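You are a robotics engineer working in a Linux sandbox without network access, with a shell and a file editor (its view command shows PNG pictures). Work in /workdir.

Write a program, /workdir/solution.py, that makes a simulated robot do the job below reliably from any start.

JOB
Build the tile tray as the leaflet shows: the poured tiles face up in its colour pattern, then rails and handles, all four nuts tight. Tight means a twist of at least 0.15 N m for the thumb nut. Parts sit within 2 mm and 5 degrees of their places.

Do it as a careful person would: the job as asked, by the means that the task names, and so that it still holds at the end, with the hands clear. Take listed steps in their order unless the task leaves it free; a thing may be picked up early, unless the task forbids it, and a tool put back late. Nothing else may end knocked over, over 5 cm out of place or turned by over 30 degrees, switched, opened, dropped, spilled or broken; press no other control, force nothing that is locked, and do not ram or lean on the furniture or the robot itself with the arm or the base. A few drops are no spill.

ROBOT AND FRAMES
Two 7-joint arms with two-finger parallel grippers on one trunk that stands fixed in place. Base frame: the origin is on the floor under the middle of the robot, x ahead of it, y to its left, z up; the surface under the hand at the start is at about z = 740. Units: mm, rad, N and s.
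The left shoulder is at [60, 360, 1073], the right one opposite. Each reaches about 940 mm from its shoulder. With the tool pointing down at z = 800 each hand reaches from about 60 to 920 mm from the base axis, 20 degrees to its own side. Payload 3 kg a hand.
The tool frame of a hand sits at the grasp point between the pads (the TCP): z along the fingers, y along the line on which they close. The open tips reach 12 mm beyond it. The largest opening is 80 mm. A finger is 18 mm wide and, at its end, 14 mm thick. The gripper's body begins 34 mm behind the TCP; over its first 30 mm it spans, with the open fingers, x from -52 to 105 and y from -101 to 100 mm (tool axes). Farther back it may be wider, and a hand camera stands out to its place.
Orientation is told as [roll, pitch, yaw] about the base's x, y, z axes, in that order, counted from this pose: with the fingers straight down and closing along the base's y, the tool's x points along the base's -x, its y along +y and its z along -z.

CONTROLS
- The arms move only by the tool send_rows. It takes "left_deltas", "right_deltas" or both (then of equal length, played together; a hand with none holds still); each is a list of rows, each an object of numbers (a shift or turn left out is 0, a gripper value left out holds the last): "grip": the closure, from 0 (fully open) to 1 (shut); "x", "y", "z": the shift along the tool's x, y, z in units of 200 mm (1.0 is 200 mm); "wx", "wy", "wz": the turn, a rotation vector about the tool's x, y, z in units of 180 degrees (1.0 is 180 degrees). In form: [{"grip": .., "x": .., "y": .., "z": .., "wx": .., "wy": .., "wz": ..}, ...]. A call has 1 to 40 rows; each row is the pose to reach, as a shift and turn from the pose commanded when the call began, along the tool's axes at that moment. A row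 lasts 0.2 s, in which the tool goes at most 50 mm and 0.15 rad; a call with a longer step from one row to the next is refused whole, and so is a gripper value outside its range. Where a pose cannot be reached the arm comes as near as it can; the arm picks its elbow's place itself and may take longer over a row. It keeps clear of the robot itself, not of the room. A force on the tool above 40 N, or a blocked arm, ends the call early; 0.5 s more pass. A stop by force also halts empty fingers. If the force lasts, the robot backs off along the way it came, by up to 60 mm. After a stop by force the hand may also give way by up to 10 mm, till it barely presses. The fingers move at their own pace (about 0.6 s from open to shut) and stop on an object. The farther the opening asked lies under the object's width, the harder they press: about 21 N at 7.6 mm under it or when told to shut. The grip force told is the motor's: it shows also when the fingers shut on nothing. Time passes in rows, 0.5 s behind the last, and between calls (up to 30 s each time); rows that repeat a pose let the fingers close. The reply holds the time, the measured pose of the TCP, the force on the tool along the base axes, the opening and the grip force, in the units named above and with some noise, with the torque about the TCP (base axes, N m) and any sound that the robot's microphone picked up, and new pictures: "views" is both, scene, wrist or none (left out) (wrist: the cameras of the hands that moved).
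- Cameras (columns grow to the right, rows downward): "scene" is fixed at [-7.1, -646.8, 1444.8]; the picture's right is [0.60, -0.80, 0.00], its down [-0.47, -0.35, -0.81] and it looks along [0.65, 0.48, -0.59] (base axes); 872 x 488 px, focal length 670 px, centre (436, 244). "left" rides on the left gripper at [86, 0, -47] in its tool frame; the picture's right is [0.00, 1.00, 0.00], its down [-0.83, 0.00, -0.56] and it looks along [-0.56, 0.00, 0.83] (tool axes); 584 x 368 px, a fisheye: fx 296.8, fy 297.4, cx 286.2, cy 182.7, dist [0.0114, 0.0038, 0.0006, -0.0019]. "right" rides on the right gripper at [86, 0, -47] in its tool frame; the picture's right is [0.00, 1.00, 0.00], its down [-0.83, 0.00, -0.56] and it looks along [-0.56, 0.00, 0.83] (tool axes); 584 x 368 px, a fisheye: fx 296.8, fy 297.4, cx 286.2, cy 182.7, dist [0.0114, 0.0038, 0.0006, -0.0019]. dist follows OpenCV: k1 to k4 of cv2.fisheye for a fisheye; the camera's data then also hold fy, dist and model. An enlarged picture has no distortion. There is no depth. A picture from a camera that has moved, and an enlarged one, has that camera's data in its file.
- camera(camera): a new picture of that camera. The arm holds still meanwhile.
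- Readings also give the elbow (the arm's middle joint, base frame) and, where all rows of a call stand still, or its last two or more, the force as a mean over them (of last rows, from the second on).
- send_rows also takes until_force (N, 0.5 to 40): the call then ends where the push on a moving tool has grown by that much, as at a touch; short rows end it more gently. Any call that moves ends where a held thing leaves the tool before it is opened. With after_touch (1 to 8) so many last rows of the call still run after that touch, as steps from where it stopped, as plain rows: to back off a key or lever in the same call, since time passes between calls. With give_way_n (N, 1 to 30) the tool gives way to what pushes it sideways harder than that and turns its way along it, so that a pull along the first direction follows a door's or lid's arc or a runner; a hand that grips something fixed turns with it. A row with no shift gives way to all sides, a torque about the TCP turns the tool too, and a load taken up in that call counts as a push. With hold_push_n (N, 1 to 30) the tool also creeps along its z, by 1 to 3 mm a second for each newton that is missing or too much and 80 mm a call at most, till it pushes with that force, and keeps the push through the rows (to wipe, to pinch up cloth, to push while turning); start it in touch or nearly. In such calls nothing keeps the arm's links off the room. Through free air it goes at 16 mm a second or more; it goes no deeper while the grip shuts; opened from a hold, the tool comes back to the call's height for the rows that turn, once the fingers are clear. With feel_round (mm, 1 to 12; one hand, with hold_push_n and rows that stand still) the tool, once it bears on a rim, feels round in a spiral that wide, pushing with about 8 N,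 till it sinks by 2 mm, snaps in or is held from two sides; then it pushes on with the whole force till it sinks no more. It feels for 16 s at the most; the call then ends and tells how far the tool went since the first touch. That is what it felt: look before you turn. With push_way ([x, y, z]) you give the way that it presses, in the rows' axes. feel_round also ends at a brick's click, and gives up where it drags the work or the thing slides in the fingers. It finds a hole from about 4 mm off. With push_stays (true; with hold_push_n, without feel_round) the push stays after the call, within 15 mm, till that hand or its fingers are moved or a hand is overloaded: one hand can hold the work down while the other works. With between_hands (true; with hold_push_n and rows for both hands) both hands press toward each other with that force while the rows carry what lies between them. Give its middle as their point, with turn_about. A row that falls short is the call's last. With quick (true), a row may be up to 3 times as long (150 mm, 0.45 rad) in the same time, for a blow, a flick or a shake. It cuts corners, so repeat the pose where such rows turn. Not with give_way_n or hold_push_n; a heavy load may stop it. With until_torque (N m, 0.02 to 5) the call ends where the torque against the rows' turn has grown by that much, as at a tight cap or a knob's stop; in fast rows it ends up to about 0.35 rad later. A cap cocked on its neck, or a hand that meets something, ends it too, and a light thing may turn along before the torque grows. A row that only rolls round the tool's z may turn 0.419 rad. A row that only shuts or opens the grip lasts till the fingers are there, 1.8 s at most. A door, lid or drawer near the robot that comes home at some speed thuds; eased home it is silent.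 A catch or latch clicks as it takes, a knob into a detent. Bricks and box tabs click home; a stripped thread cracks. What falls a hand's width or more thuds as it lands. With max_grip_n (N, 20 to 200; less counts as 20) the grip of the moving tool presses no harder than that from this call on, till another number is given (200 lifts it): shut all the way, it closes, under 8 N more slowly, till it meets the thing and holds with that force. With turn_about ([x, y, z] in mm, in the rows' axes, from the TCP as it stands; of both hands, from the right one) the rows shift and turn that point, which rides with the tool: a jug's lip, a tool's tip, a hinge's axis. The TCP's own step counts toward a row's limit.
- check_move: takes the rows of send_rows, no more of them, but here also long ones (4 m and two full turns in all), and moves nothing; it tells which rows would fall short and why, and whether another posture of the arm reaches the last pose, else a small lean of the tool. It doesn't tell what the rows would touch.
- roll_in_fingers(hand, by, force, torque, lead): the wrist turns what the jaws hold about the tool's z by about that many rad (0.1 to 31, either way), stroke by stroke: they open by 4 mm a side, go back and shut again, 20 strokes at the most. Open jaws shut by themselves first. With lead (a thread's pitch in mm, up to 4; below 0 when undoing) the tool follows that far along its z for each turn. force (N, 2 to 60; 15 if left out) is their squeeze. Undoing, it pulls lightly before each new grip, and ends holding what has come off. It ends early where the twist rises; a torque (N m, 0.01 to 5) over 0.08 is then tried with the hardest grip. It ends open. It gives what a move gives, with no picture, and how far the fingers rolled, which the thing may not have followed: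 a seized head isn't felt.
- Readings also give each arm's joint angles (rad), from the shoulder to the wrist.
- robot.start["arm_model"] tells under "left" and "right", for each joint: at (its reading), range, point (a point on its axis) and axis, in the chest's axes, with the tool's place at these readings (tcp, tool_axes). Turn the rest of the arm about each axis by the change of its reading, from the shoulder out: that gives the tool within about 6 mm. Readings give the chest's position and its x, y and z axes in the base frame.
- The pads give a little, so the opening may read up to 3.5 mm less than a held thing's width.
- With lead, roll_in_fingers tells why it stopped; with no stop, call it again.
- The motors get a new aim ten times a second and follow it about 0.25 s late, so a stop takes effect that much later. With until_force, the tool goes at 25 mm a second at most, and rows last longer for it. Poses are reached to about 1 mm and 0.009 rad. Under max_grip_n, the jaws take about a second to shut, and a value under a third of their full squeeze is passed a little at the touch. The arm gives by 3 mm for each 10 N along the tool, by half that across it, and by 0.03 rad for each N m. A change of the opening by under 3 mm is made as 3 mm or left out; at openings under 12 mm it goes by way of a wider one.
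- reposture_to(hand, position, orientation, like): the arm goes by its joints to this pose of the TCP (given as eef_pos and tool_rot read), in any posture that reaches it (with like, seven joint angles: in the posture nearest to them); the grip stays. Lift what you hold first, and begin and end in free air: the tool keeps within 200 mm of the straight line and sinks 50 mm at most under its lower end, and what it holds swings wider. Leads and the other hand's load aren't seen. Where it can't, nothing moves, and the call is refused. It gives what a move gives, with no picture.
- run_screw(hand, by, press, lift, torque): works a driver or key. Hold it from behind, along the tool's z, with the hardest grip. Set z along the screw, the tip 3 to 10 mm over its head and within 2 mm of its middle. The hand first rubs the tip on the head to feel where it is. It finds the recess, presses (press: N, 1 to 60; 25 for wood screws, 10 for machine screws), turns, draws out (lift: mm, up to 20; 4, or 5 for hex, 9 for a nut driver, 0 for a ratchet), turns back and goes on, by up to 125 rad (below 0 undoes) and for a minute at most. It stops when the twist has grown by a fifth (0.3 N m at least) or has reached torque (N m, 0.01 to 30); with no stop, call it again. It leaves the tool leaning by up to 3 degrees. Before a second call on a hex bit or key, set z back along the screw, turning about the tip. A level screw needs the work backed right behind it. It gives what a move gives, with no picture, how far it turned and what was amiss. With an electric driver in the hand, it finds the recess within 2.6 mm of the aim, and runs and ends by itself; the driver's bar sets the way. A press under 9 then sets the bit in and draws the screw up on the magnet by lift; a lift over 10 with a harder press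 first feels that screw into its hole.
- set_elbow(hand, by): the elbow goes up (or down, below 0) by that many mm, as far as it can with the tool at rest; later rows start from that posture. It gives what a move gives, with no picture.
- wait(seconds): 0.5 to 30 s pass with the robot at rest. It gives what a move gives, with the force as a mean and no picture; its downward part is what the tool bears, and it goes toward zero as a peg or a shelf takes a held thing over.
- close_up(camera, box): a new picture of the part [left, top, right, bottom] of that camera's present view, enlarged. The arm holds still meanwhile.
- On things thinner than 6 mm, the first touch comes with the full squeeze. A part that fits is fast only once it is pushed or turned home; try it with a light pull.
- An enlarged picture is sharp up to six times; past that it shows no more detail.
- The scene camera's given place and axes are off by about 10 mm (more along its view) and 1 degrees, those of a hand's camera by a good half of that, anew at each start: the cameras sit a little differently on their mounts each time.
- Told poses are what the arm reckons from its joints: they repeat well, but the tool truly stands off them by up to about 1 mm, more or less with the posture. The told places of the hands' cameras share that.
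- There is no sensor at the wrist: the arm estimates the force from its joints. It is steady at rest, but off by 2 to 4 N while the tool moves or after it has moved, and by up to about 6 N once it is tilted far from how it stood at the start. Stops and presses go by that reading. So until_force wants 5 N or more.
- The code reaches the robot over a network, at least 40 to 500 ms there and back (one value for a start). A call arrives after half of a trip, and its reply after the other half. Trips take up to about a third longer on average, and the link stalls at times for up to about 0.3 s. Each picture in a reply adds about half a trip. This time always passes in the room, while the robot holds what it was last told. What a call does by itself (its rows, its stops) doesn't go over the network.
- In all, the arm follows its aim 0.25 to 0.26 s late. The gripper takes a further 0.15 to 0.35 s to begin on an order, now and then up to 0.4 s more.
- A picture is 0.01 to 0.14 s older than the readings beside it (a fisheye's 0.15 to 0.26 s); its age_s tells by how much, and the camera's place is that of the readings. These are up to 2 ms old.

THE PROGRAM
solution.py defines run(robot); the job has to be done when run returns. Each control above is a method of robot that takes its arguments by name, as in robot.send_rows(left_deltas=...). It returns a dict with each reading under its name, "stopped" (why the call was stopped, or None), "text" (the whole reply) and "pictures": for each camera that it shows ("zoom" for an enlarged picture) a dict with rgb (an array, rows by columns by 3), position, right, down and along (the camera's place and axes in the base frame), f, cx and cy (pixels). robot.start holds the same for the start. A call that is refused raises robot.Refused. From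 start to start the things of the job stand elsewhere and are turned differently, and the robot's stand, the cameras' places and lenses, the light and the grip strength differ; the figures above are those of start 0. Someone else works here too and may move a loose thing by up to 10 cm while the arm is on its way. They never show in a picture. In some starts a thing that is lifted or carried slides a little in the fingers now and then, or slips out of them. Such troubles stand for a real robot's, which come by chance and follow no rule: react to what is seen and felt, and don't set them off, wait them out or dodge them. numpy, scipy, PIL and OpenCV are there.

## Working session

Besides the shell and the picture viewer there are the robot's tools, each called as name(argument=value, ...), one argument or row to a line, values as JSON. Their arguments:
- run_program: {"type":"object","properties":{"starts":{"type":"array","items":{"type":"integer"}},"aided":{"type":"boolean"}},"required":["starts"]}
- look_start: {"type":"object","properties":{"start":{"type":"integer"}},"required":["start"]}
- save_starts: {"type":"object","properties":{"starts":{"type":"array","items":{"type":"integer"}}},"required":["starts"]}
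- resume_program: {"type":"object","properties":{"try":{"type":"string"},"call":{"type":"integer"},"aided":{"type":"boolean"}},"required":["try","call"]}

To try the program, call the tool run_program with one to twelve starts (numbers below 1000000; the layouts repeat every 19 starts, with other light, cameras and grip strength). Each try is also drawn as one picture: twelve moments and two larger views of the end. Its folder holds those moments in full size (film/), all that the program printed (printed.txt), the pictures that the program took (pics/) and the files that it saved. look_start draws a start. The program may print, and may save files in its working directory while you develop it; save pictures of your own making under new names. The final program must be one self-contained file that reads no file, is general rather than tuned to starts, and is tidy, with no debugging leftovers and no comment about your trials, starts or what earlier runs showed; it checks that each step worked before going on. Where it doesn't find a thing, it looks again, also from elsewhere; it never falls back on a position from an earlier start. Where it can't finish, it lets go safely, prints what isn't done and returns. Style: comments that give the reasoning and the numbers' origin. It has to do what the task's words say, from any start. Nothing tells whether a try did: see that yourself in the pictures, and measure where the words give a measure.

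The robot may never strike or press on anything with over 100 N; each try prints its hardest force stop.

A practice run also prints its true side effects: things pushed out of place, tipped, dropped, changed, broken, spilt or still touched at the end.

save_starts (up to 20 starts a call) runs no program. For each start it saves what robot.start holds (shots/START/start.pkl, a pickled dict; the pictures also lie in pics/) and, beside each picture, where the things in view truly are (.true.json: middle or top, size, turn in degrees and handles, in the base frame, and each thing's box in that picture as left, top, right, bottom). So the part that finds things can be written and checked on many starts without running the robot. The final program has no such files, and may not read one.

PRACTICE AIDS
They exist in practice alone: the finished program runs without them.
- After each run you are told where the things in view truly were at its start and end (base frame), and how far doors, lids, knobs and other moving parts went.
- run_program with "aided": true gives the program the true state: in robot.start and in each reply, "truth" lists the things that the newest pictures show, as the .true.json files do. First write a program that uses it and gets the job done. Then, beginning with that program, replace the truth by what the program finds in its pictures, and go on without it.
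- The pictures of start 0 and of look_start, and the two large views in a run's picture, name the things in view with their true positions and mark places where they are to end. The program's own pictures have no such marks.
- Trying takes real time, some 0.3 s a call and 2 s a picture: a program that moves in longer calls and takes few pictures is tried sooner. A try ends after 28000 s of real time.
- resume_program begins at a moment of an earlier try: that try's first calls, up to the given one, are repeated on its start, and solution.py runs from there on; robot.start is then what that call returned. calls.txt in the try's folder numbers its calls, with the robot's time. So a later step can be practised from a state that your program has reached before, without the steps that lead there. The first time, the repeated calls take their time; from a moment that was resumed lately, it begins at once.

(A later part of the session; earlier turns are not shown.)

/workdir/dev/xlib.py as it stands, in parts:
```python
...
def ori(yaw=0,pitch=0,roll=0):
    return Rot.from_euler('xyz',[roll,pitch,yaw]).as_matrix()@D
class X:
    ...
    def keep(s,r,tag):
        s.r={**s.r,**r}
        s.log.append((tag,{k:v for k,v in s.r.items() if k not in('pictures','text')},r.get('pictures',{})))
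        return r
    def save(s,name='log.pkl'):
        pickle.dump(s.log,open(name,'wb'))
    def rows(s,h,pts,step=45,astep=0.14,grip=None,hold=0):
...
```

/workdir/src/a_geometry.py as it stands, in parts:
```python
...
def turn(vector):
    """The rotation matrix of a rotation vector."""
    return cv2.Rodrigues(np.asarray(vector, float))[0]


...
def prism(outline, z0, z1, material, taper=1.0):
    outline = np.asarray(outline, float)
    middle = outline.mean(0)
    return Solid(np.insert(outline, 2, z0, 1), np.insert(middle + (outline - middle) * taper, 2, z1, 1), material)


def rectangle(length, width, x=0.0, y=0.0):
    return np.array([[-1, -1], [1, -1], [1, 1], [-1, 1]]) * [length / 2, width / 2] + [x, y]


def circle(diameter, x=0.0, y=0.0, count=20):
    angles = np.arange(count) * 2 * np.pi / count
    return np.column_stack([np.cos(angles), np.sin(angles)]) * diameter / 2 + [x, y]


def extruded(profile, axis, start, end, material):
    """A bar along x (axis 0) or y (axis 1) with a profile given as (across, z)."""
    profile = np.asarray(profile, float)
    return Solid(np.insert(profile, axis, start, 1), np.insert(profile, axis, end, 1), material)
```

View /workdir/view/a.png

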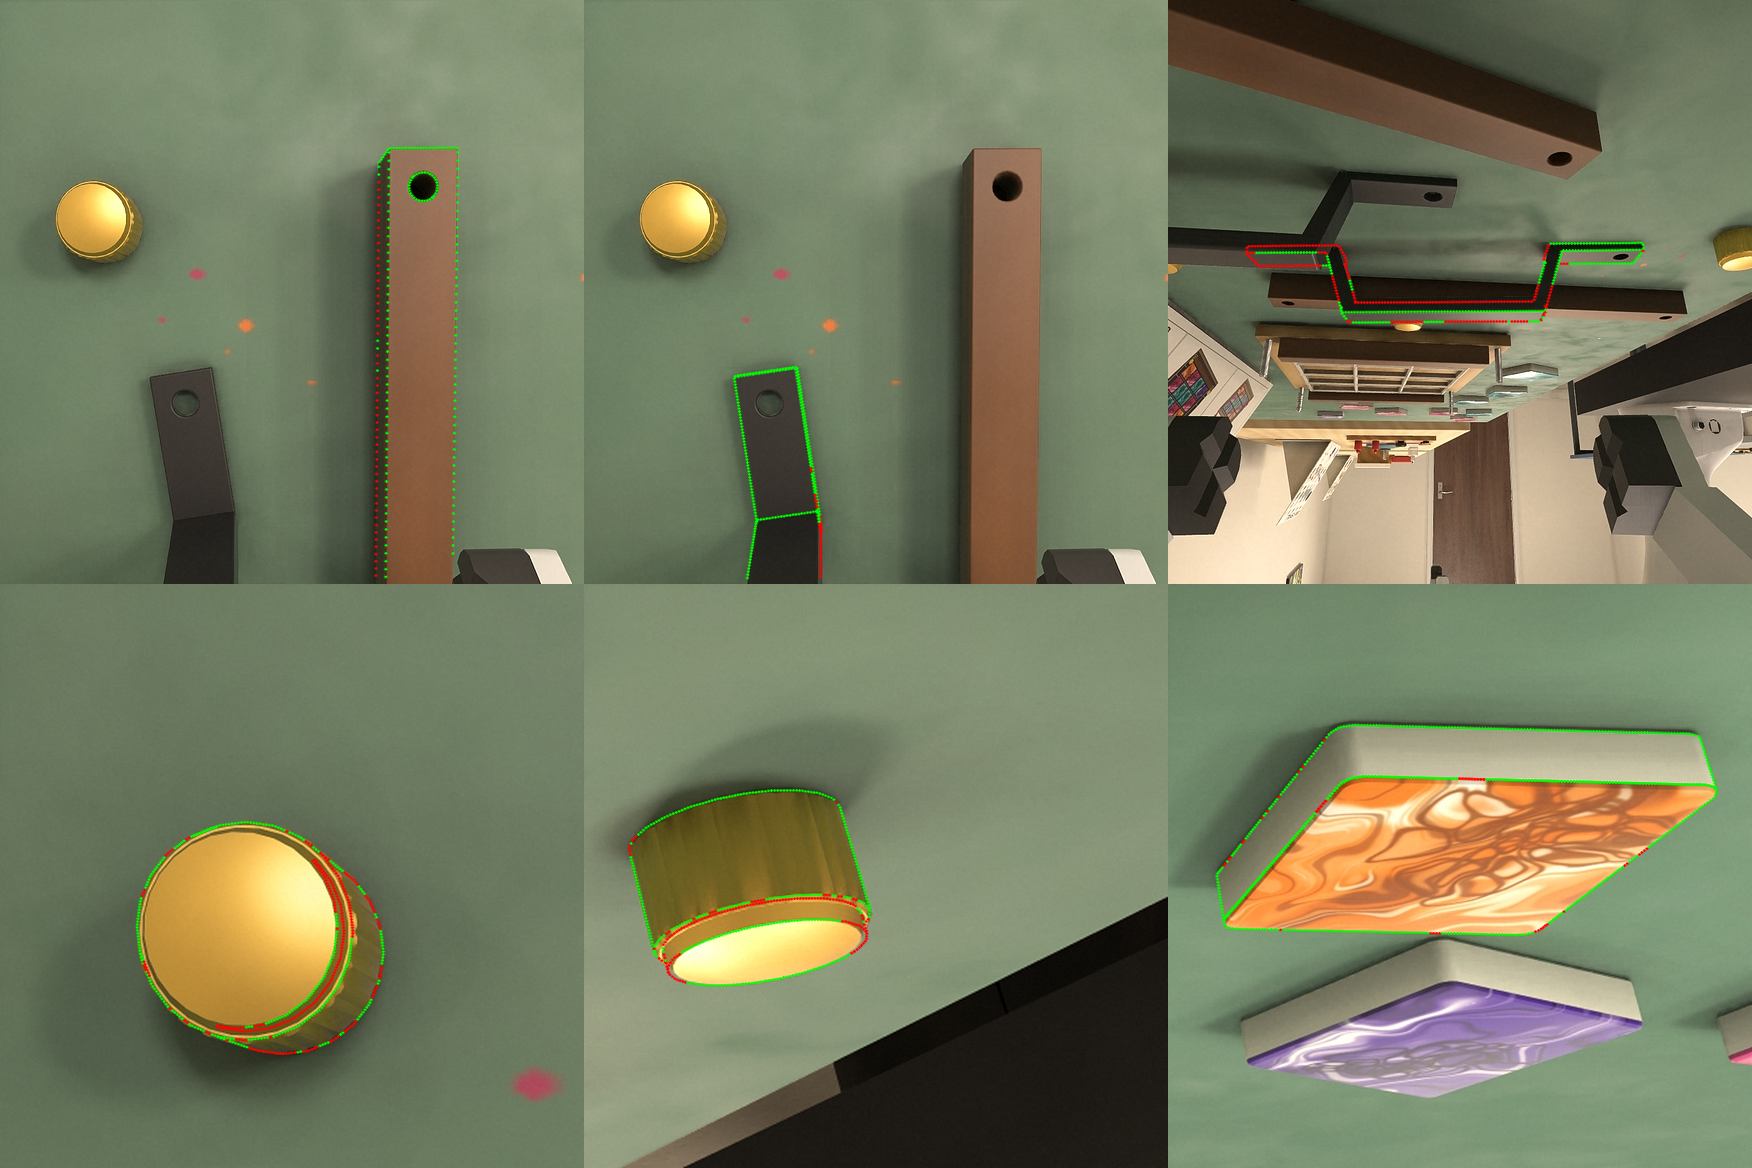

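```bash
cd /workdir; cat > src/0_head.py <<'E'
"""Builds the poured tile tray."""

import itertools
from functools import lru_cache

import cv2
import numpy as np
from scipy import ndimage
from scipy.optimize import least_squares
from scipy.spatial.transform import Rotation

# Typical colours of each material: (facing up, in shade). Only their ratios are used.
PALETTE = {
    "table": ((105, 135, 108), (105, 135, 108)),
    "wood": ((185, 148, 92), (125, 103, 52)),
    "ridge": ((190, 186, 170), (140, 132, 114)),
    "walnut": ((125, 88, 64), (62, 48, 34)),
    "steel": ((175, 172, 162), (175, 172, 162)),
    "strap": ((58, 56, 54), (32, 33, 30)),
    "hole": ((25, 17, 12), (25, 17, 12)),
    "brass": ((215, 172, 62), (110, 95, 25)),
    "clay": ((195, 193, 180), (160, 161, 143)),
    "orange": ((215, 130, 60), (215, 130, 60)),
    "magenta": ((190, 65, 110), (190, 65, 110)),
    "teal": ((55, 145, 148), (55, 145, 148)),
    "purple": ((110, 72, 150), (110, 72, 150)),
    "paper": ((200, 195, 180), (200, 195, 180)),
    "robot": ((60, 60, 60), (60, 60, 60)),
}


E
cat > src/b_parts.py <<'E'


# ----------------------------------------------------------------------------
# The kit, as measured in calibrated close-ups. Each part's origin is the middle of
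# its underside, with x along its length.
# ----------------------------------------------------------------------------

TABLE_Z = 740.0
FLOOR = 12.0                 # the base board's top over the table: 10 mm on 2 mm feet
PITCH = 53.0                 # of the pockets; 4 mm ridges leave 49 mm for a 48 mm tile
STUD_X, STUD_Y, STUD_TOP = 119.0, 93.0, 41.0
TILE_WIDTH, TILE_HEIGHT = 48.0, 8.4
RAIL_HEIGHT, HANDLE_HEIGHT, HANDLE_FOOT, BAR_WIDTH = 16.0, 36.0, 4.0, 18.0
NUT_WIDTH, NUT_HEIGHT = 21.0, 15.0
TIP = 12.0                   # the fingertips reach this far beyond the TCP

# The leaflet's rows in the order of its steps 2 to 4, each from left to right. Half a turn
# of the tray gives the same pattern, so either long side may count as the back.
PATTERN = (("orange", "magenta", "teal", "purple"),
           ("magenta", "teal", "teal", "magenta"),
           ("purple", "teal", "magenta", "orange"))
COLOURS = ("orange", "magenta", "teal", "purple")


def tray_shape():
    floor = FLOOR - 0.2
    shape = [prism(rectangle(257.6, 204.2), 2.2, floor, "wood")]
    ridge = np.array([[-2, 0], [2, 0], [2, 4.4], [1.1, 5.9], [-1.1, 5.9], [-2, 4.4]]) + [0, floor]
    for line in np.arange(-2, 2.1) * PITCH:
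        shape.append(extruded(ridge + [line, 0], 1, -1.5 * PITCH - 2, 1.5 * PITCH + 2, "ridge"))
    for line in np.arange(-1.5, 1.6) * PITCH:
        shape.append(extruded(ridge + [line, 0], 0, -2 * PITCH - 2, 2 * PITCH + 2, "ridge"))
    for end in (-1, 1):
        shape.append(prism(rectangle(20.4, 165.5, end * 118.7), floor, FLOOR + 14.8, "walnut"))
    return shape + [solid for end in (-1, 1) for side in (-1, 1) for solid in stud_shape(end * STUD_X, side * STUD_Y)]


def stud_shape(x, y):
    outline = circle(6.0, x, y, 12)
    return [prism(outline, FLOOR - 0.2, STUD_TOP - 1.7, "steel"),
            prism(outline, STUD_TOP - 1.7, STUD_TOP - 0.2, "steel", taper=0.6)]


def tile_shape(colour):
    corner = np.array([[24, 21.8], [23.35, 23.35], [21.8, 24]])
    outline = np.vstack([corner @ turn((0, 0, quarter * np.pi / 2))[:2, :2].T for quarter in range(4)])
    return [prism(outline, 0.2, TILE_HEIGHT - 0.6, "clay"), prism(outline, TILE_HEIGHT - 0.6, TILE_HEIGHT, colour)]


def rail_shape():
    holes = [prism(circle(7.6, end * STUD_X, 0, 16), -0.02, RAIL_HEIGHT - 0.08, "hole") for end in (-1, 1)]
    return [prism(rectangle(257.6, 17.7), 0, RAIL_HEIGHT - 0.1, "walnut"), *holes]


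def handle_shape():
    shape = [prism(rectangle(99.6, 17.8), HANDLE_HEIGHT - 5, HANDLE_HEIGHT, "strap")]
    for end in (-1, 1):
        riser = np.array([[60.4, HANDLE_FOOT], [54.4, HANDLE_FOOT], [43.8, 35], [49.8, 35]]) * [end, 1]
        shape.append(prism(rectangle(47.6, 17.8, end * 78.2), 0, HANDLE_FOOT, "strap"))
        shape.append(extruded(riser, 1, -8.9, 8.9, "strap"))
    return shape


def nut_shape():
    return [prism(circle(20.8, count=24), 0, 12.8, "brass"), prism(circle(18.4, count=24), 12.8, 14.8, "brass")]


@lru_cache(maxsize=None)
def finger_shape(gap):
    """The fingers and the hand behind them in the tool's frame, a little oversize."""
    shape = [prism(rectangle(64, 210), -90, -33, "robot")]
    for side in (-1, 1):
        shape.append(prism(rectangle(19, 15, 0, side * (gap / 2 + 7.3)), -9, TIP + 0.3, "robot"))
        shape.append(prism(rectangle(22, 24, 0, side * (gap / 2 + 19)), -40, -6, "robot"))
    return shape


SHAPES = {"tray": tray_shape(), "rail": rail_shape(), "handle": handle_shape(), "nut": nut_shape(),
          **{colour: tile_shape(colour) for colour in COLOURS}}


E
cat > dev/e3.py <<'E'
def run(robot):
    x=X(robot)
    def both(L,R,tag,**kw):
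        a,ea=x.rows('left',[L],hold=1);b,eb=x.rows('right',[R],hold=1); n=max(len(a),len(b))
        a+=[a[-1]]*(n-len(a));b+=[b[-1]]*(n-len(b))
        r=x.keep(robot.send_rows(left_deltas=a,right_deltas=b,views='wrist'),tag); x.cmd={'left':ea,'right':eb}; print(tag,r['stopped'],r['left_eef_pos'],r['right_eef_pos'])
    both(([520,300,1060],ori(0,0.4)),([520,-200,1060],ori(0,0.4)),'A')
    both(([660,430,1060],ori(0,0.3)),([660,-330,1060],ori(0,0.3)),'B')
    both(([560,160,1060],ori(0,0.0)),([560,-400,1060],ori(0,0.0)),'C')
    x.save()
E
cat dev/xlib.py dev/e3.py > solution.py
```

```text
(no output)
```

run_program(
  starts=[95,96,97,98,99,100,101,102,103,104],
)

```text
start 95: the program ran to its end; ended at 6 s after 3 calls; force stops 0; side effects: none; picture: runs/007_start95/film.png
truly, at the start (base frame, mm): tray base middle [635.0, 30.0, 760.0], turned 85.0 degrees; poured tile middle [640.0, 378.0, 744.0], turned 14.0 degrees; poured tile middle [797.0, 369.0, 744.0], turned -32.0 degrees; poured tile middle [475.0, 525.0, 744.0], turned -27.0 degrees; poured tile middle [776.0, 272.0, 744.0], turned 26.0 degrees; poured tile middle [538.0, 256.0, 744.0], turned 136.0 degrees; poured tile middle [470.0, 413.0, 744.0], turned -130.0 degrees; poured tile middle [467.0, -2.0, 744.0], turned 30.0 degrees; poured tile middle [572.0, 450.0, 744.0], turned 171.0 degrees; poured tile middle [692.0, 565.0, 744.0], turned 84.0 degrees; poured tile middle [666.0, 494.0, 744.0], turned -83.0 degrees; poured tile middle [556.0, 340.0, 744.0], turned -103.0 degrees; poured tile middle [696.0, 260.0, 744.0], turned -92.0 degrees; side rail middle [731.0, -406.0, 748.0], turned 90.0 degrees; tray handle middle [564.0, -237.0, 758.0], turned -90.0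 degrees; side rail middle [625.0, -202.0, 748.0], turned 0.0 degrees
truly, at the end (base frame, mm): tray base middle [635.0, 30.0, 760.0], turned 85.0 degrees; poured tile middle [640.0, 378.0, 744.0], turned 14.0 degrees; poured tile middle [797.0, 369.0, 744.0], turned -32.0 degrees; poured tile middle [475.0, 525.0, 744.0], turned -27.0 degrees; poured tile middle [776.0, 272.0, 744.0], turned 26.0 degrees; poured tile middle [538.0, 256.0, 744.0], turned 136.0 degrees; poured tile middle [470.0, 413.0, 744.0], turned -130.0 degrees; poured tile middle [467.0, -2.0, 744.0], turned 30.0 degrees; poured tile middle [572.0, 450.0, 744.0], turned 171.0 degrees; poured tile middle [692.0, 565.0, 744.0], turned 84.0 degrees; poured tile middle [666.0, 494.0, 744.0], turned -83.0 degrees; poured tile middle [556.0, 340.0, 744.0], turned -103.0 degrees; poured tile middle [696.0, 260.0, 744.0], turned -92.0 degrees; side rail middle [731.0, -406.0, 748.0], turned 90.0 degrees; tray handle middle [564.0, -237.0, 758.0], turned -90.0 degrees; side rail middle [625.0, -202.0, 748.0], turned 0.0 degrees
A None [520.1, 300.3, 1059.5] [519.6, -200.3, 1059.8]
B None [660.1, 430.1, 1059.5] [659.7, -330.3, 1059.5]
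C None [559.5, 159.8, 1059.7] [560.3, -399.7, 1060.2]

start 96: the program ran to its end; ended at 7 s after 3 calls; force stops 0; side effects: none; picture: runs/007_start96/film.png
truly, at the start (base frame, mm): tray base middle [732.0, 77.0, 760.0], turned -96.0 degrees; poured tile middle [904.0, 466.0, 744.0], turned 84.0 degrees; poured tile middle [638.0, 285.0, 744.0], turned 120.0 degrees; poured tile middle [531.0, 9.0, 744.0], turned -149.0 degrees; poured tile middle [557.0, 336.0, 744.0], turned -7.0 degrees; poured tile middle [563.0, 204.0, 744.0], turned 173.0 degrees; poured tile middle [533.0, 549.0, 744.0], turned -59.0 degrees; poured tile middle [865.0, 283.0, 744.0], turned -175.0 degrees; poured tile middle [635.0, 524.0, 744.0], turned -129.0 degrees; poured tile middle [843.0, 367.0, 744.0], turned -52.0 degrees; poured tile middle [709.0, 373.0, 744.0], turned 46.0 degrees; poured tile middle [785.0, 273.0, 744.0], turned -78.0 degrees; poured tile middle [760.0, 544.0, 744.0], turned 132.0 degrees; side rail middle [667.0, -113.0, 748.0], turned 0.0 degrees; tray handle middle [600.0, -217.0, 758.0], turned -94.0 degrees; side rail middle [675.0, -152.0, 748.0], turned 0.0 degrees
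truly, at the end (base frame, mm): tray base middle [732.0, 77.0, 760.0], turned -96.0 degrees; poured tile middle [904.0, 466.0, 744.0], turned 84.0 degrees; poured tile middle [638.0, 285.0, 744.0], turned 120.0 degrees; poured tile middle [531.0, 9.0, 744.0], turned -149.0 degrees; poured tile middle [557.0, 336.0, 744.0], turned -7.0 degrees; poured tile middle [563.0, 204.0, 744.0], turned 173.0 degrees; poured tile middle [533.0, 549.0, 744.0], turned -59.0 degrees; poured tile middle [865.0, 283.0, 744.0], turned -175.0 degrees; poured tile middle [635.0, 524.0, 744.0], turned -129.0 degrees; poured tile middle [843.0, 367.0, 744.0], turned -52.0 degrees; poured tile middle [709.0, 373.0, 744.0], turned 46.0 degrees; poured tile middle [785.0, 273.0, 744.0], turned -78.0 degrees; poured tile middle [760.0, 544.0, 744.0], turned 132.0 degrees; side rail middle [667.0, -113.0, 748.0], turned 0.0 degrees; tray handle middle [600.0, -217.0, 758.0], turned -94.0 degrees; side rail middle [675.0, -152.0, 748.0], turned 0.0 degrees
A None [519.8, 300.0, 1059.4] [519.9, -200.6, 1059.9]
B None [660.5, 429.8, 1059.1] [659.9, -330.1, 1059.6]
C None [559.8, 160.0, 1060.0] [559.7, -399.7, 1059.8]

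start 97: the program ran to its end; ended at 7 s after 3 calls; force stops 0; side effects: none; picture: runs/007_start97/film.png
truly, at the start (base frame, mm): tray base middle [703.0, -39.0, 760.0], turned -91.0 degrees; poured tile middle [887.0, 285.0, 744.0], turned 128.0 degrees; poured tile middle [719.0, 400.0, 744.0], turned 64.0 degrees; poured tile middle [756.0, 500.0, 744.0], turned -53.0 degrees; poured tile middle [597.0, 393.0, 744.0], turned 144.0 degrees; poured tile middle [669.0, 161.0, 744.0], turned -157.0 degrees; poured tile middle [570.0, 279.0, 744.0], turned 101.0 degrees; poured tile middle [878.0, -87.0, 744.0], turned 31.0 degrees; poured tile middle [648.0, 295.0, 744.0], turned -154.0 degrees; poured tile middle [881.0, 374.0, 744.0], turned 96.0 degrees; poured tile middle [754.0, 288.0, 744.0], turned 164.0 degrees; poured tile middle [632.0, 539.0, 744.0], turned 52.0 degrees; poured tile middle [871.0, 203.0, 744.0], turned 159.0 degrees; side rail middle [725.0, -200.0, 748.0], turned 0.0 degrees; tray handle middle [683.0, -312.0, 758.0], turned -91.0 degrees; side rail middle [761.0, -252.0, 748.0], turned 2.0 degrees
truly, at the end (base frame, mm): tray base middle [703.0, -39.0, 760.0], turned -91.0 degrees; poured tile middle [887.0, 285.0, 744.0], turned 128.0 degrees; poured tile middle [719.0, 400.0, 744.0], turned 64.0 degrees; poured tile middle [756.0, 500.0, 744.0], turned -53.0 degrees; poured tile middle [597.0, 393.0, 744.0], turned 144.0 degrees; poured tile middle [669.0, 161.0, 744.0], turned -157.0 degrees; poured tile middle [570.0, 279.0, 744.0], turned 101.0 degrees; poured tile middle [878.0, -87.0, 744.0], turned 31.0 degrees; poured tile middle [648.0, 295.0, 744.0], turned -154.0 degrees; poured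 tile middle [881.0, 374.0, 744.0], turned 96.0 degrees; poured tile middle [754.0, 288.0, 744.0], turned 164.0 degrees; poured tile middle [632.0, 539.0, 744.0], turned 52.0 degrees; poured tile middle [871.0, 203.0, 744.0], turned 159.0 degrees; side rail middle [725.0, -200.0, 748.0], turned 0.0 degrees; tray handle middle [683.0, -312.0, 758.0], turned -91.0 degrees; side rail middle [761.0, -252.0, 748.0], turned 2.0 degrees
A None [519.6, 299.9, 1060.3] [519.3, -200.0, 1060.1]
B None [660.1, 430.2, 1059.7] [659.8, -331.1, 1060.5]
C None [559.4, 159.2, 1060.2] [559.6, -400.5, 1059.6]

start 98: the program ran to its end; ended at 6 s after 3 calls; force stops 0; side effects: none; picture: runs/007_start98/film.png
truly, at the start (base frame, mm): tray base middle [695.0, -47.0, 760.0], turned -53.0 degrees; poured tile middle [863.0, 169.0, 744.0], turned -83.0 degrees; poured tile middle [674.0, 394.0, 744.0], turned -78.0 degrees; poured tile middle [582.0, 332.0, 744.0], turned 136.0 degrees; poured tile middle [753.0, 235.0, 744.0], turned 154.0 degrees; poured tile middle [574.0, 542.0, 744.0], turned -65.0 degrees; poured tile middle [583.0, 203.0, 744.0], turned 171.0 degrees; poured tile middle [679.0, 177.0, 744.0], turned 175.0 degrees; poured tile middle [671.0, 284.0, 744.0], turned -79.0 degrees; poured tile middle [503.0, 209.0, 744.0], turned -48.0 degrees; poured tile middle [891.0, 383.0, 744.0], turned 166.0 degrees; poured tile middle [677.0, 522.0, 744.0], turned -115.0 degrees; poured tile middle [844.0, 255.0, 744.0], turned -178.0 degrees; side rail middle [507.0, -200.0, 748.0], turned -92.0 degrees; tray handle middle [675.0, -309.0, 758.0], turned -80.0 degrees; side rail middle [683.0, -249.0, 748.0], turned 2.0 degrees
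truly, at the end (base frame, mm): tray base middle [695.0, -47.0, 760.0], turned -53.0 degrees; poured tile middle [863.0, 169.0, 744.0], turned -83.0 degrees; poured tile middle [674.0, 394.0, 744.0], turned -78.0 degrees; poured tile middle [582.0, 332.0, 744.0], turned 136.0 degrees; poured tile middle [753.0, 235.0, 744.0], turned 154.0 degrees; poured tile middle [574.0, 542.0, 744.0], turned -65.0 degrees; poured tile middle [583.0, 203.0, 744.0], turned 171.0 degrees; poured tile middle [679.0, 177.0, 744.0], turned 175.0 degrees; poured tile middle [671.0, 284.0, 744.0], turned -79.0 degrees; poured tile middle [503.0, 209.0, 744.0], turned -48.0 degrees; poured tile middle [891.0, 383.0, 744.0], turned 166.0 degrees; poured tile middle [677.0, 522.0, 744.0], turned -115.0 degrees; poured tile middle [844.0, 255.0, 744.0], turned -178.0 degrees; side rail middle [507.0, -200.0, 748.0], turned -92.0 degrees; tray handle middle [675.0, -309.0, 758.0], turned -80.0 degrees; side rail middle [683.0, -249.0, 748.0], turned 2.0 degrees
A None [519.7, 299.8, 1060.1] [519.7, -199.7, 1059.7]
B None [660.7, 429.7, 1059.7] [659.7, -330.5, 1059.4]
C None [559.6, 159.4, 1059.7] [559.5, -400.0, 1059.7]

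start 99: the program ran to its end; ended at 8 s after 3 calls; force stops 0; side effects: none; picture: runs/007_start99/film.png
truly, at the start (base frame, mm): tray base middle [695.0, 80.0, 760.0], turned -90.0 degrees; poured tile middle [872.0, 421.0, 744.0], turned -165.0 degrees; poured tile middle [567.0, 308.0, 744.0], turned -82.0 degrees; poured tile middle [662.0, 399.0, 744.0], turned -41.0 degrees; poured tile middle [807.0, 522.0, 744.0], turned -1.0 degrees; poured tile middle [520.0, 68.0, 744.0], turned -69.0 degrees; poured tile middle [767.0, 256.0, 744.0], turned 83.0 degrees; poured tile middle [540.0, 155.0, 744.0], turned 74.0 degrees; poured tile middle [533.0, 408.0, 744.0], turned 83.0 degrees; poured tile middle [798.0, 337.0, 744.0], turned -170.0 degrees; poured tile middle [594.0, 555.0, 744.0], turned 65.0 degrees; poured tile middle [649.0, 302.0, 744.0], turned 98.0 degrees; poured tile middle [746.0, 415.0, 744.0], turned 79.0 degrees; side rail middle [874.0, 131.0, 748.0], turned 84.0 degrees; tray handle middle [695.0, -455.0, 758.0], turned -51.0 degrees; side rail middle [623.0, -132.0, 748.0], turned 2.0 degrees
truly, at the end (base frame, mm): tray base middle [695.0, 80.0, 760.0], turned -90.0 degrees; poured tile middle [872.0, 421.0, 744.0], turned -165.0 degrees; poured tile middle [567.0, 308.0, 744.0], turned -82.0 degrees; poured tile middle [662.0, 399.0, 744.0], turned -41.0 degrees; poured tile middle [807.0, 522.0, 744.0], turned -1.0 degrees; poured tile middle [520.0, 68.0, 744.0], turned -69.0 degrees; poured tile middle [767.0, 256.0, 744.0], turned 83.0 degrees; poured tile middle [540.0, 155.0, 744.0], turned 74.0 degrees; poured tile middle [533.0, 408.0, 744.0], turned 83.0 degrees; poured tile middle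 [798.0, 337.0, 744.0], turned -170.0 degrees; poured tile middle [594.0, 555.0, 744.0], turned 65.0 degrees; poured tile middle [649.0, 302.0, 744.0], turned 98.0 degrees; poured tile middle [746.0, 415.0, 744.0], turned 79.0 degrees; side rail middle [874.0, 131.0, 748.0], turned 84.0 degrees; tray handle middle [695.0, -455.0, 758.0], turned -51.0 degrees; side rail middle [623.0, -132.0, 748.0], turned 2.0 degrees
A None [519.9, 300.1, 1060.4] [520.3, -200.5, 1060.0]
B None [660.2, 429.8, 1060.0] [659.9, -330.3, 1060.1]
C None [560.4, 160.4, 1060.1] [559.7, -399.7, 1060.0]

start 100: the program ran to its end; ended at 7 s after 3 calls; force stops 0; side effects: none; picture: runs/007_start100/film.png
truly, at the start (base frame, mm): tray base middle [691.0, 48.0, 760.0], turned 171.0 degrees; poured tile middle [841.0, 292.0, 744.0], turned 99.0 degrees; poured tile middle [870.0, 492.0, 744.0], turned -62.0 degrees; poured tile middle [522.0, 295.0, 744.0], turned 17.0 degrees; poured tile middle [507.0, 507.0, 744.0], turned -120.0 degrees; poured tile middle [714.0, 303.0, 744.0], turned -117.0 degrees; poured tile middle [634.0, 313.0, 744.0], turned 9.0 degrees; poured tile middle [727.0, 218.0, 744.0], turned -160.0 degrees; poured tile middle [782.0, 511.0, 744.0], turned -172.0 degrees; poured tile middle [723.0, 406.0, 744.0], turned 166.0 degrees; poured tile middle [653.0, 605.0, 744.0], turned -102.0 degrees; poured tile middle [643.0, 426.0, 744.0], turned -178.0 degrees; poured tile middle [539.0, 415.0, 744.0], turned -174.0 degrees; side rail middle [617.0, -106.0, 748.0], turned -3.0 degrees; tray handle middle [870.0, -341.0, 758.0], turned 175.0 degrees; side rail middle [675.0, -152.0, 748.0], turned 0.0 degrees
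truly, at the end (base frame, mm): tray base middle [691.0, 48.0, 760.0], turned 171.0 degrees; poured tile middle [841.0, 292.0, 744.0], turned 99.0 degrees; poured tile middle [870.0, 492.0, 744.0], turned -62.0 degrees; poured tile middle [522.0, 295.0, 744.0], turned 17.0 degrees; poured tile middle [507.0, 507.0, 744.0], turned -120.0 degrees; poured tile middle [714.0, 303.0, 744.0], turned -117.0 degrees; poured tile middle [634.0, 313.0, 744.0], turned 9.0 degrees; poured tile middle [727.0, 218.0, 744.0], turned -160.0 degrees; poured tile middle [782.0, 511.0, 744.0], turned -172.0 degrees; poured tile middle [723.0, 406.0, 744.0], turned 166.0 degrees; poured tile middle [653.0, 605.0, 744.0], turned -102.0 degrees; poured tile middle [643.0, 426.0, 744.0], turned -178.0 degrees; poured tile middle [539.0, 415.0, 744.0], turned -174.0 degrees; side rail middle [617.0, -106.0, 748.0], turned -3.0 degrees; tray handle middle [870.0, -341.0, 758.0], turned 175.0 degrees; side rail middle [675.0, -152.0, 748.0], turned 0.0 degrees
A None [519.9, 300.1, 1059.6] [519.7, -200.3, 1060.4]
B None [659.7, 430.1, 1060.2] [660.5, -330.1, 1060.1]
C None [559.4, 159.9, 1060.3] [559.9, -400.2, 1059.8]

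start 101: the program ran to its end; ended at 7 s after 3 calls; force stops 0; side effects: none; picture: runs/007_start101/film.png
truly, at the start (base frame, mm): tray base middle [789.0, 19.0, 760.0], turned -84.0 degrees; poured tile middle [819.0, 474.0, 744.0], turned -98.0 degrees; poured tile middle [821.0, 231.0, 744.0], turned -124.0 degrees; poured tile middle [723.0, 233.0, 744.0], turned 49.0 degrees; poured tile middle [807.0, 347.0, 744.0], turned -9.0 degrees; poured tile middle [663.0, 318.0, 744.0], turned -172.0 degrees; poured tile middle [567.0, 319.0, 744.0], turned 166.0 degrees; poured tile middle [578.0, 161.0, 744.0], turned -34.0 degrees; poured tile middle [742.0, 562.0, 744.0], turned -89.0 degrees; poured tile middle [576.0, 536.0, 744.0], turned -107.0 degrees; poured tile middle [591.0, 454.0, 744.0], turned -179.0 degrees; poured tile middle [733.0, 406.0, 744.0], turned 105.0 degrees; poured tile middle [885.0, 368.0, 744.0], turned -155.0 degrees; side rail middle [781.0, -179.0, 748.0], turned 15.0 degrees; tray handle middle [684.0, -503.0, 758.0], turned 94.0 degrees; side rail middle [574.0, -35.0, 748.0], turned -103.0 degrees
truly, at the end (base frame, mm): tray base middle [789.0, 19.0, 760.0], turned -84.0 degrees; poured tile middle [819.0, 474.0, 744.0], turned -98.0 degrees; poured tile middle [821.0, 231.0, 744.0], turned -124.0 degrees; poured tile middle [723.0, 233.0, 744.0], turned 49.0 degrees; poured tile middle [807.0, 347.0, 744.0], turned -9.0 degrees; poured tile middle [663.0, 318.0, 744.0], turned -172.0 degrees; poured tile middle [567.0, 319.0, 744.0], turned 166.0 degrees; poured tile middle [578.0, 161.0, 744.0], turned -34.0 degrees; poured tile middle [742.0, 562.0, 744.0], turned -89.0 degrees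; poured tile middle [576.0, 536.0, 744.0], turned -107.0 degrees; poured tile middle [591.0, 454.0, 744.0], turned -179.0 degrees; poured tile middle [733.0, 406.0, 744.0], turned 105.0 degrees; poured tile middle [885.0, 368.0, 744.0], turned -155.0 degrees; side rail middle [781.0, -179.0, 748.0], turned 15.0 degrees; tray handle middle [684.0, -503.0, 758.0], turned 94.0 degrees; side rail middle [574.0, -35.0, 748.0], turned -103.0 degrees
A None [520.1, 299.5, 1059.7] [520.0, -199.5, 1060.4]
B None [660.0, 430.4, 1059.5] [659.6, -330.8, 1059.3]
C None [559.7, 159.3, 1059.9] [560.0, -399.7, 1059.9]

start 102: the program ran to its end; ended at 6 s after 3 calls; force stops 0; side effects: none; picture: runs/007_start102/film.png
truly, at the start (base frame, mm): tray base middle [725.0, 16.0, 760.0], turned -83.0 degrees; poured tile middle [585.0, 506.0, 744.0], turned -41.0 degrees; poured tile middle [623.0, 309.0, 744.0], turned 24.0 degrees; poured tile middle [551.0, 404.0, 744.0], turned -84.0 degrees; poured tile middle [790.0, 469.0, 744.0], turned -145.0 degrees; poured tile middle [618.0, 204.0, 744.0], turned -63.0 degrees; poured tile middle [523.0, 144.0, 744.0], turned 129.0 degrees; poured tile middle [836.0, 244.0, 744.0], turned 46.0 degrees; poured tile middle [534.0, 288.0, 744.0], turned 9.0 degrees; poured tile middle [923.0, 332.0, 744.0], turned -78.0 degrees; poured tile middle [710.0, 248.0, 744.0], turned 53.0 degrees; poured tile middle [695.0, 424.0, 744.0], turned -80.0 degrees; poured tile middle [540.0, -25.0, 744.0], turned -120.0 degrees; side rail middle [675.0, -150.0, 748.0], turned 0.0 degrees; tray handle middle [876.0, -293.0, 758.0], turned -122.0 degrees; side rail middle [641.0, -206.0, 748.0], turned 9.0 degrees
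truly, at the end (base frame, mm): tray base middle [725.0, 16.0, 760.0], turned -83.0 degrees; poured tile middle [585.0, 506.0, 744.0], turned -41.0 degrees; poured tile middle [623.0, 309.0, 744.0], turned 24.0 degrees; poured tile middle [551.0, 404.0, 744.0], turned -84.0 degrees; poured tile middle [790.0, 469.0, 744.0], turned -145.0 degrees; poured tile middle [618.0, 204.0, 744.0], turned -63.0 degrees; poured tile middle [523.0, 144.0, 744.0], turned 129.0 degrees; poured tile middle [836.0, 244.0, 744.0], turned 46.0 degrees; poured tile middle [534.0, 288.0, 744.0], turned 9.0 degrees; poured tile middle [923.0, 332.0, 744.0], turned -78.0 degrees; poured tile middle [710.0, 248.0, 744.0], turned 53.0 degrees; poured tile middle [695.0, 424.0, 744.0], turned -80.0 degrees; poured tile middle [540.0, -25.0, 744.0], turned -120.0 degrees; side rail middle [675.0, -150.0, 748.0], turned 0.0 degrees; tray handle middle [876.0, -293.0, 758.0], turned -122.0 degrees; side rail middle [641.0, -206.0, 748.0], turned 9.0 degrees
A None [520.8, 299.7, 1059.9] [520.1, -200.0, 1059.7]
B None [660.3, 430.2, 1059.4] [660.3, -330.1, 1059.8]
C None [559.5, 159.6, 1060.2] [560.1, -400.3, 1059.8]

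start 103: the program ran to its end; ended at 6 s after 3 calls; force stops 0; side effects: none; picture: runs/007_start103/film.png
truly, at the start (base frame, mm): tray base middle [683.0, 53.0, 760.0], turned -81.0 degrees; poured tile middle [532.0, 559.0, 744.0], turned -33.0 degrees; poured tile middle [811.0, 394.0, 744.0], turned -44.0 degrees; poured tile middle [621.0, 441.0, 744.0], turned 70.0 degrees; poured tile middle [536.0, 370.0, 744.0], turned -134.0 degrees; poured tile middle [619.0, 554.0, 744.0], turned 115.0 degrees; poured tile middle [500.0, -27.0, 744.0], turned 94.0 degrees; poured tile middle [577.0, 277.0, 744.0], turned 171.0 degrees; poured tile middle [529.0, 460.0, 744.0], turned -160.0 degrees; poured tile middle [698.0, 436.0, 744.0], turned -72.0 degrees; poured tile middle [469.0, 231.0, 744.0], turned -99.0 degrees; poured tile middle [445.0, 442.0, 744.0], turned -64.0 degrees; poured tile middle [734.0, 317.0, 744.0], turned -8.0 degrees; side rail middle [590.0, -441.0, 748.0], turned 11.0 degrees; tray handle middle [547.0, -185.0, 758.0], turned -88.0 degrees; side rail middle [566.0, -132.0, 748.0], turned 180.0 degrees
truly, at the end (base frame, mm): tray base middle [683.0, 53.0, 760.0], turned -81.0 degrees; poured tile middle [532.0, 559.0, 744.0], turned -33.0 degrees; poured tile middle [811.0, 394.0, 744.0], turned -44.0 degrees; poured tile middle [621.0, 441.0, 744.0], turned 70.0 degrees; poured tile middle [536.0, 370.0, 744.0], turned -134.0 degrees; poured tile middle [619.0, 554.0, 744.0], turned 115.0 degrees; poured tile middle [500.0, -27.0, 744.0], turned 94.0 degrees; poured tile middle [577.0, 277.0, 744.0], turned 171.0 degrees; poured tile middle [529.0, 460.0, 744.0], turned -160.0 degrees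; poured tile middle [698.0, 436.0, 744.0], turned -72.0 degrees; poured tile middle [469.0, 231.0, 744.0], turned -99.0 degrees; poured tile middle [445.0, 442.0, 744.0], turned -64.0 degrees; poured tile middle [734.0, 317.0, 744.0], turned -8.0 degrees; side rail middle [590.0, -441.0, 748.0], turned 11.0 degrees; tray handle middle [547.0, -185.0, 758.0], turned -88.0 degrees; side rail middle [566.0, -132.0, 748.0], turned 180.0 degrees
A None [520.3, 300.0, 1060.3] [519.5, -199.8, 1060.6]
B None [660.2, 430.1, 1059.3] [660.5, -330.3, 1059.7]
C None [559.3, 159.7, 1060.3] [560.2, -399.6, 1059.4]

start 104: the program ran to its end; ended at 8 s after 3 calls; force stops 0; side effects: none; picture: runs/007_start104/film.png
truly, at the start (base frame, mm): tray base middle [645.0, -110.0, 760.0], turned -10.0 degrees; poured tile middle [619.0, 447.0, 744.0], turned 80.0 degrees; poured tile middle [671.0, 332.0, 744.0], turned -153.0 degrees; poured tile middle [525.0, 268.0, 744.0], turned 88.0 degrees; poured tile middle [589.0, 154.0, 744.0], turned -142.0 degrees; poured tile middle [475.0, 90.0, 744.0], turned -146.0 degrees; poured tile middle [739.0, 450.0, 744.0], turned 63.0 degrees; poured tile middle [696.0, 171.0, 744.0], turned 86.0 degrees; poured tile middle [537.0, 436.0, 744.0], turned -148.0 degrees; poured tile middle [483.0, 174.0, 744.0], turned -132.0 degrees; poured tile middle [671.0, 241.0, 744.0], turned 86.0 degrees; poured tile middle [586.0, 347.0, 744.0], turned 167.0 degrees; poured tile middle [805.0, 360.0, 744.0], turned 105.0 degrees; side rail middle [458.0, -109.0, 748.0], turned -91.0 degrees; tray handle middle [784.0, -361.0, 758.0], turned -89.0 degrees; side rail middle [754.0, -301.0, 748.0], turned 9.0 degrees
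truly, at the end (base frame, mm): tray base middle [645.0, -110.0, 760.0], turned -10.0 degrees; poured tile middle [619.0, 447.0, 744.0], turned 80.0 degrees; poured tile middle [671.0, 332.0, 744.0], turned -153.0 degrees; poured tile middle [525.0, 268.0, 744.0], turned 88.0 degrees; poured tile middle [589.0, 154.0, 744.0], turned -142.0 degrees; poured tile middle [475.0, 90.0, 744.0], turned -146.0 degrees; poured tile middle [739.0, 450.0, 744.0], turned 63.0 degrees; poured tile middle [696.0, 171.0, 744.0], turned 86.0 degrees; poured tile middle [537.0, 436.0, 744.0], turned -148.0 degrees; poured tile middle [483.0, 174.0, 744.0], turned -132.0 degrees; poured tile middle [671.0, 241.0, 744.0], turned 86.0 degrees; poured tile middle [586.0, 347.0, 744.0], turned 167.0 degrees; poured tile middle [805.0, 360.0, 744.0], turned 105.0 degrees; side rail middle [458.0, -109.0, 748.0], turned -91.0 degrees; tray handle middle [784.0, -361.0, 758.0], turned -89.0 degrees; side rail middle [754.0, -301.0, 748.0], turned 9.0 degrees
A None [520.2, 300.0, 1059.9] [520.1, -200.2, 1059.8]
B None [660.0, 430.5, 1060.3] [660.4, -330.6, 1059.8]
C None [559.9, 159.8, 1059.8] [560.2, -400.0, 1059.9]
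```

```bash
ls /workdir/runs
```

```text
002_start1
003_start5
005_start13
006_start32
007_start100
007_start101
007_start102
007_start103
007_start104
007_start95
007_start96
007_start97
007_start98
007_start99
```

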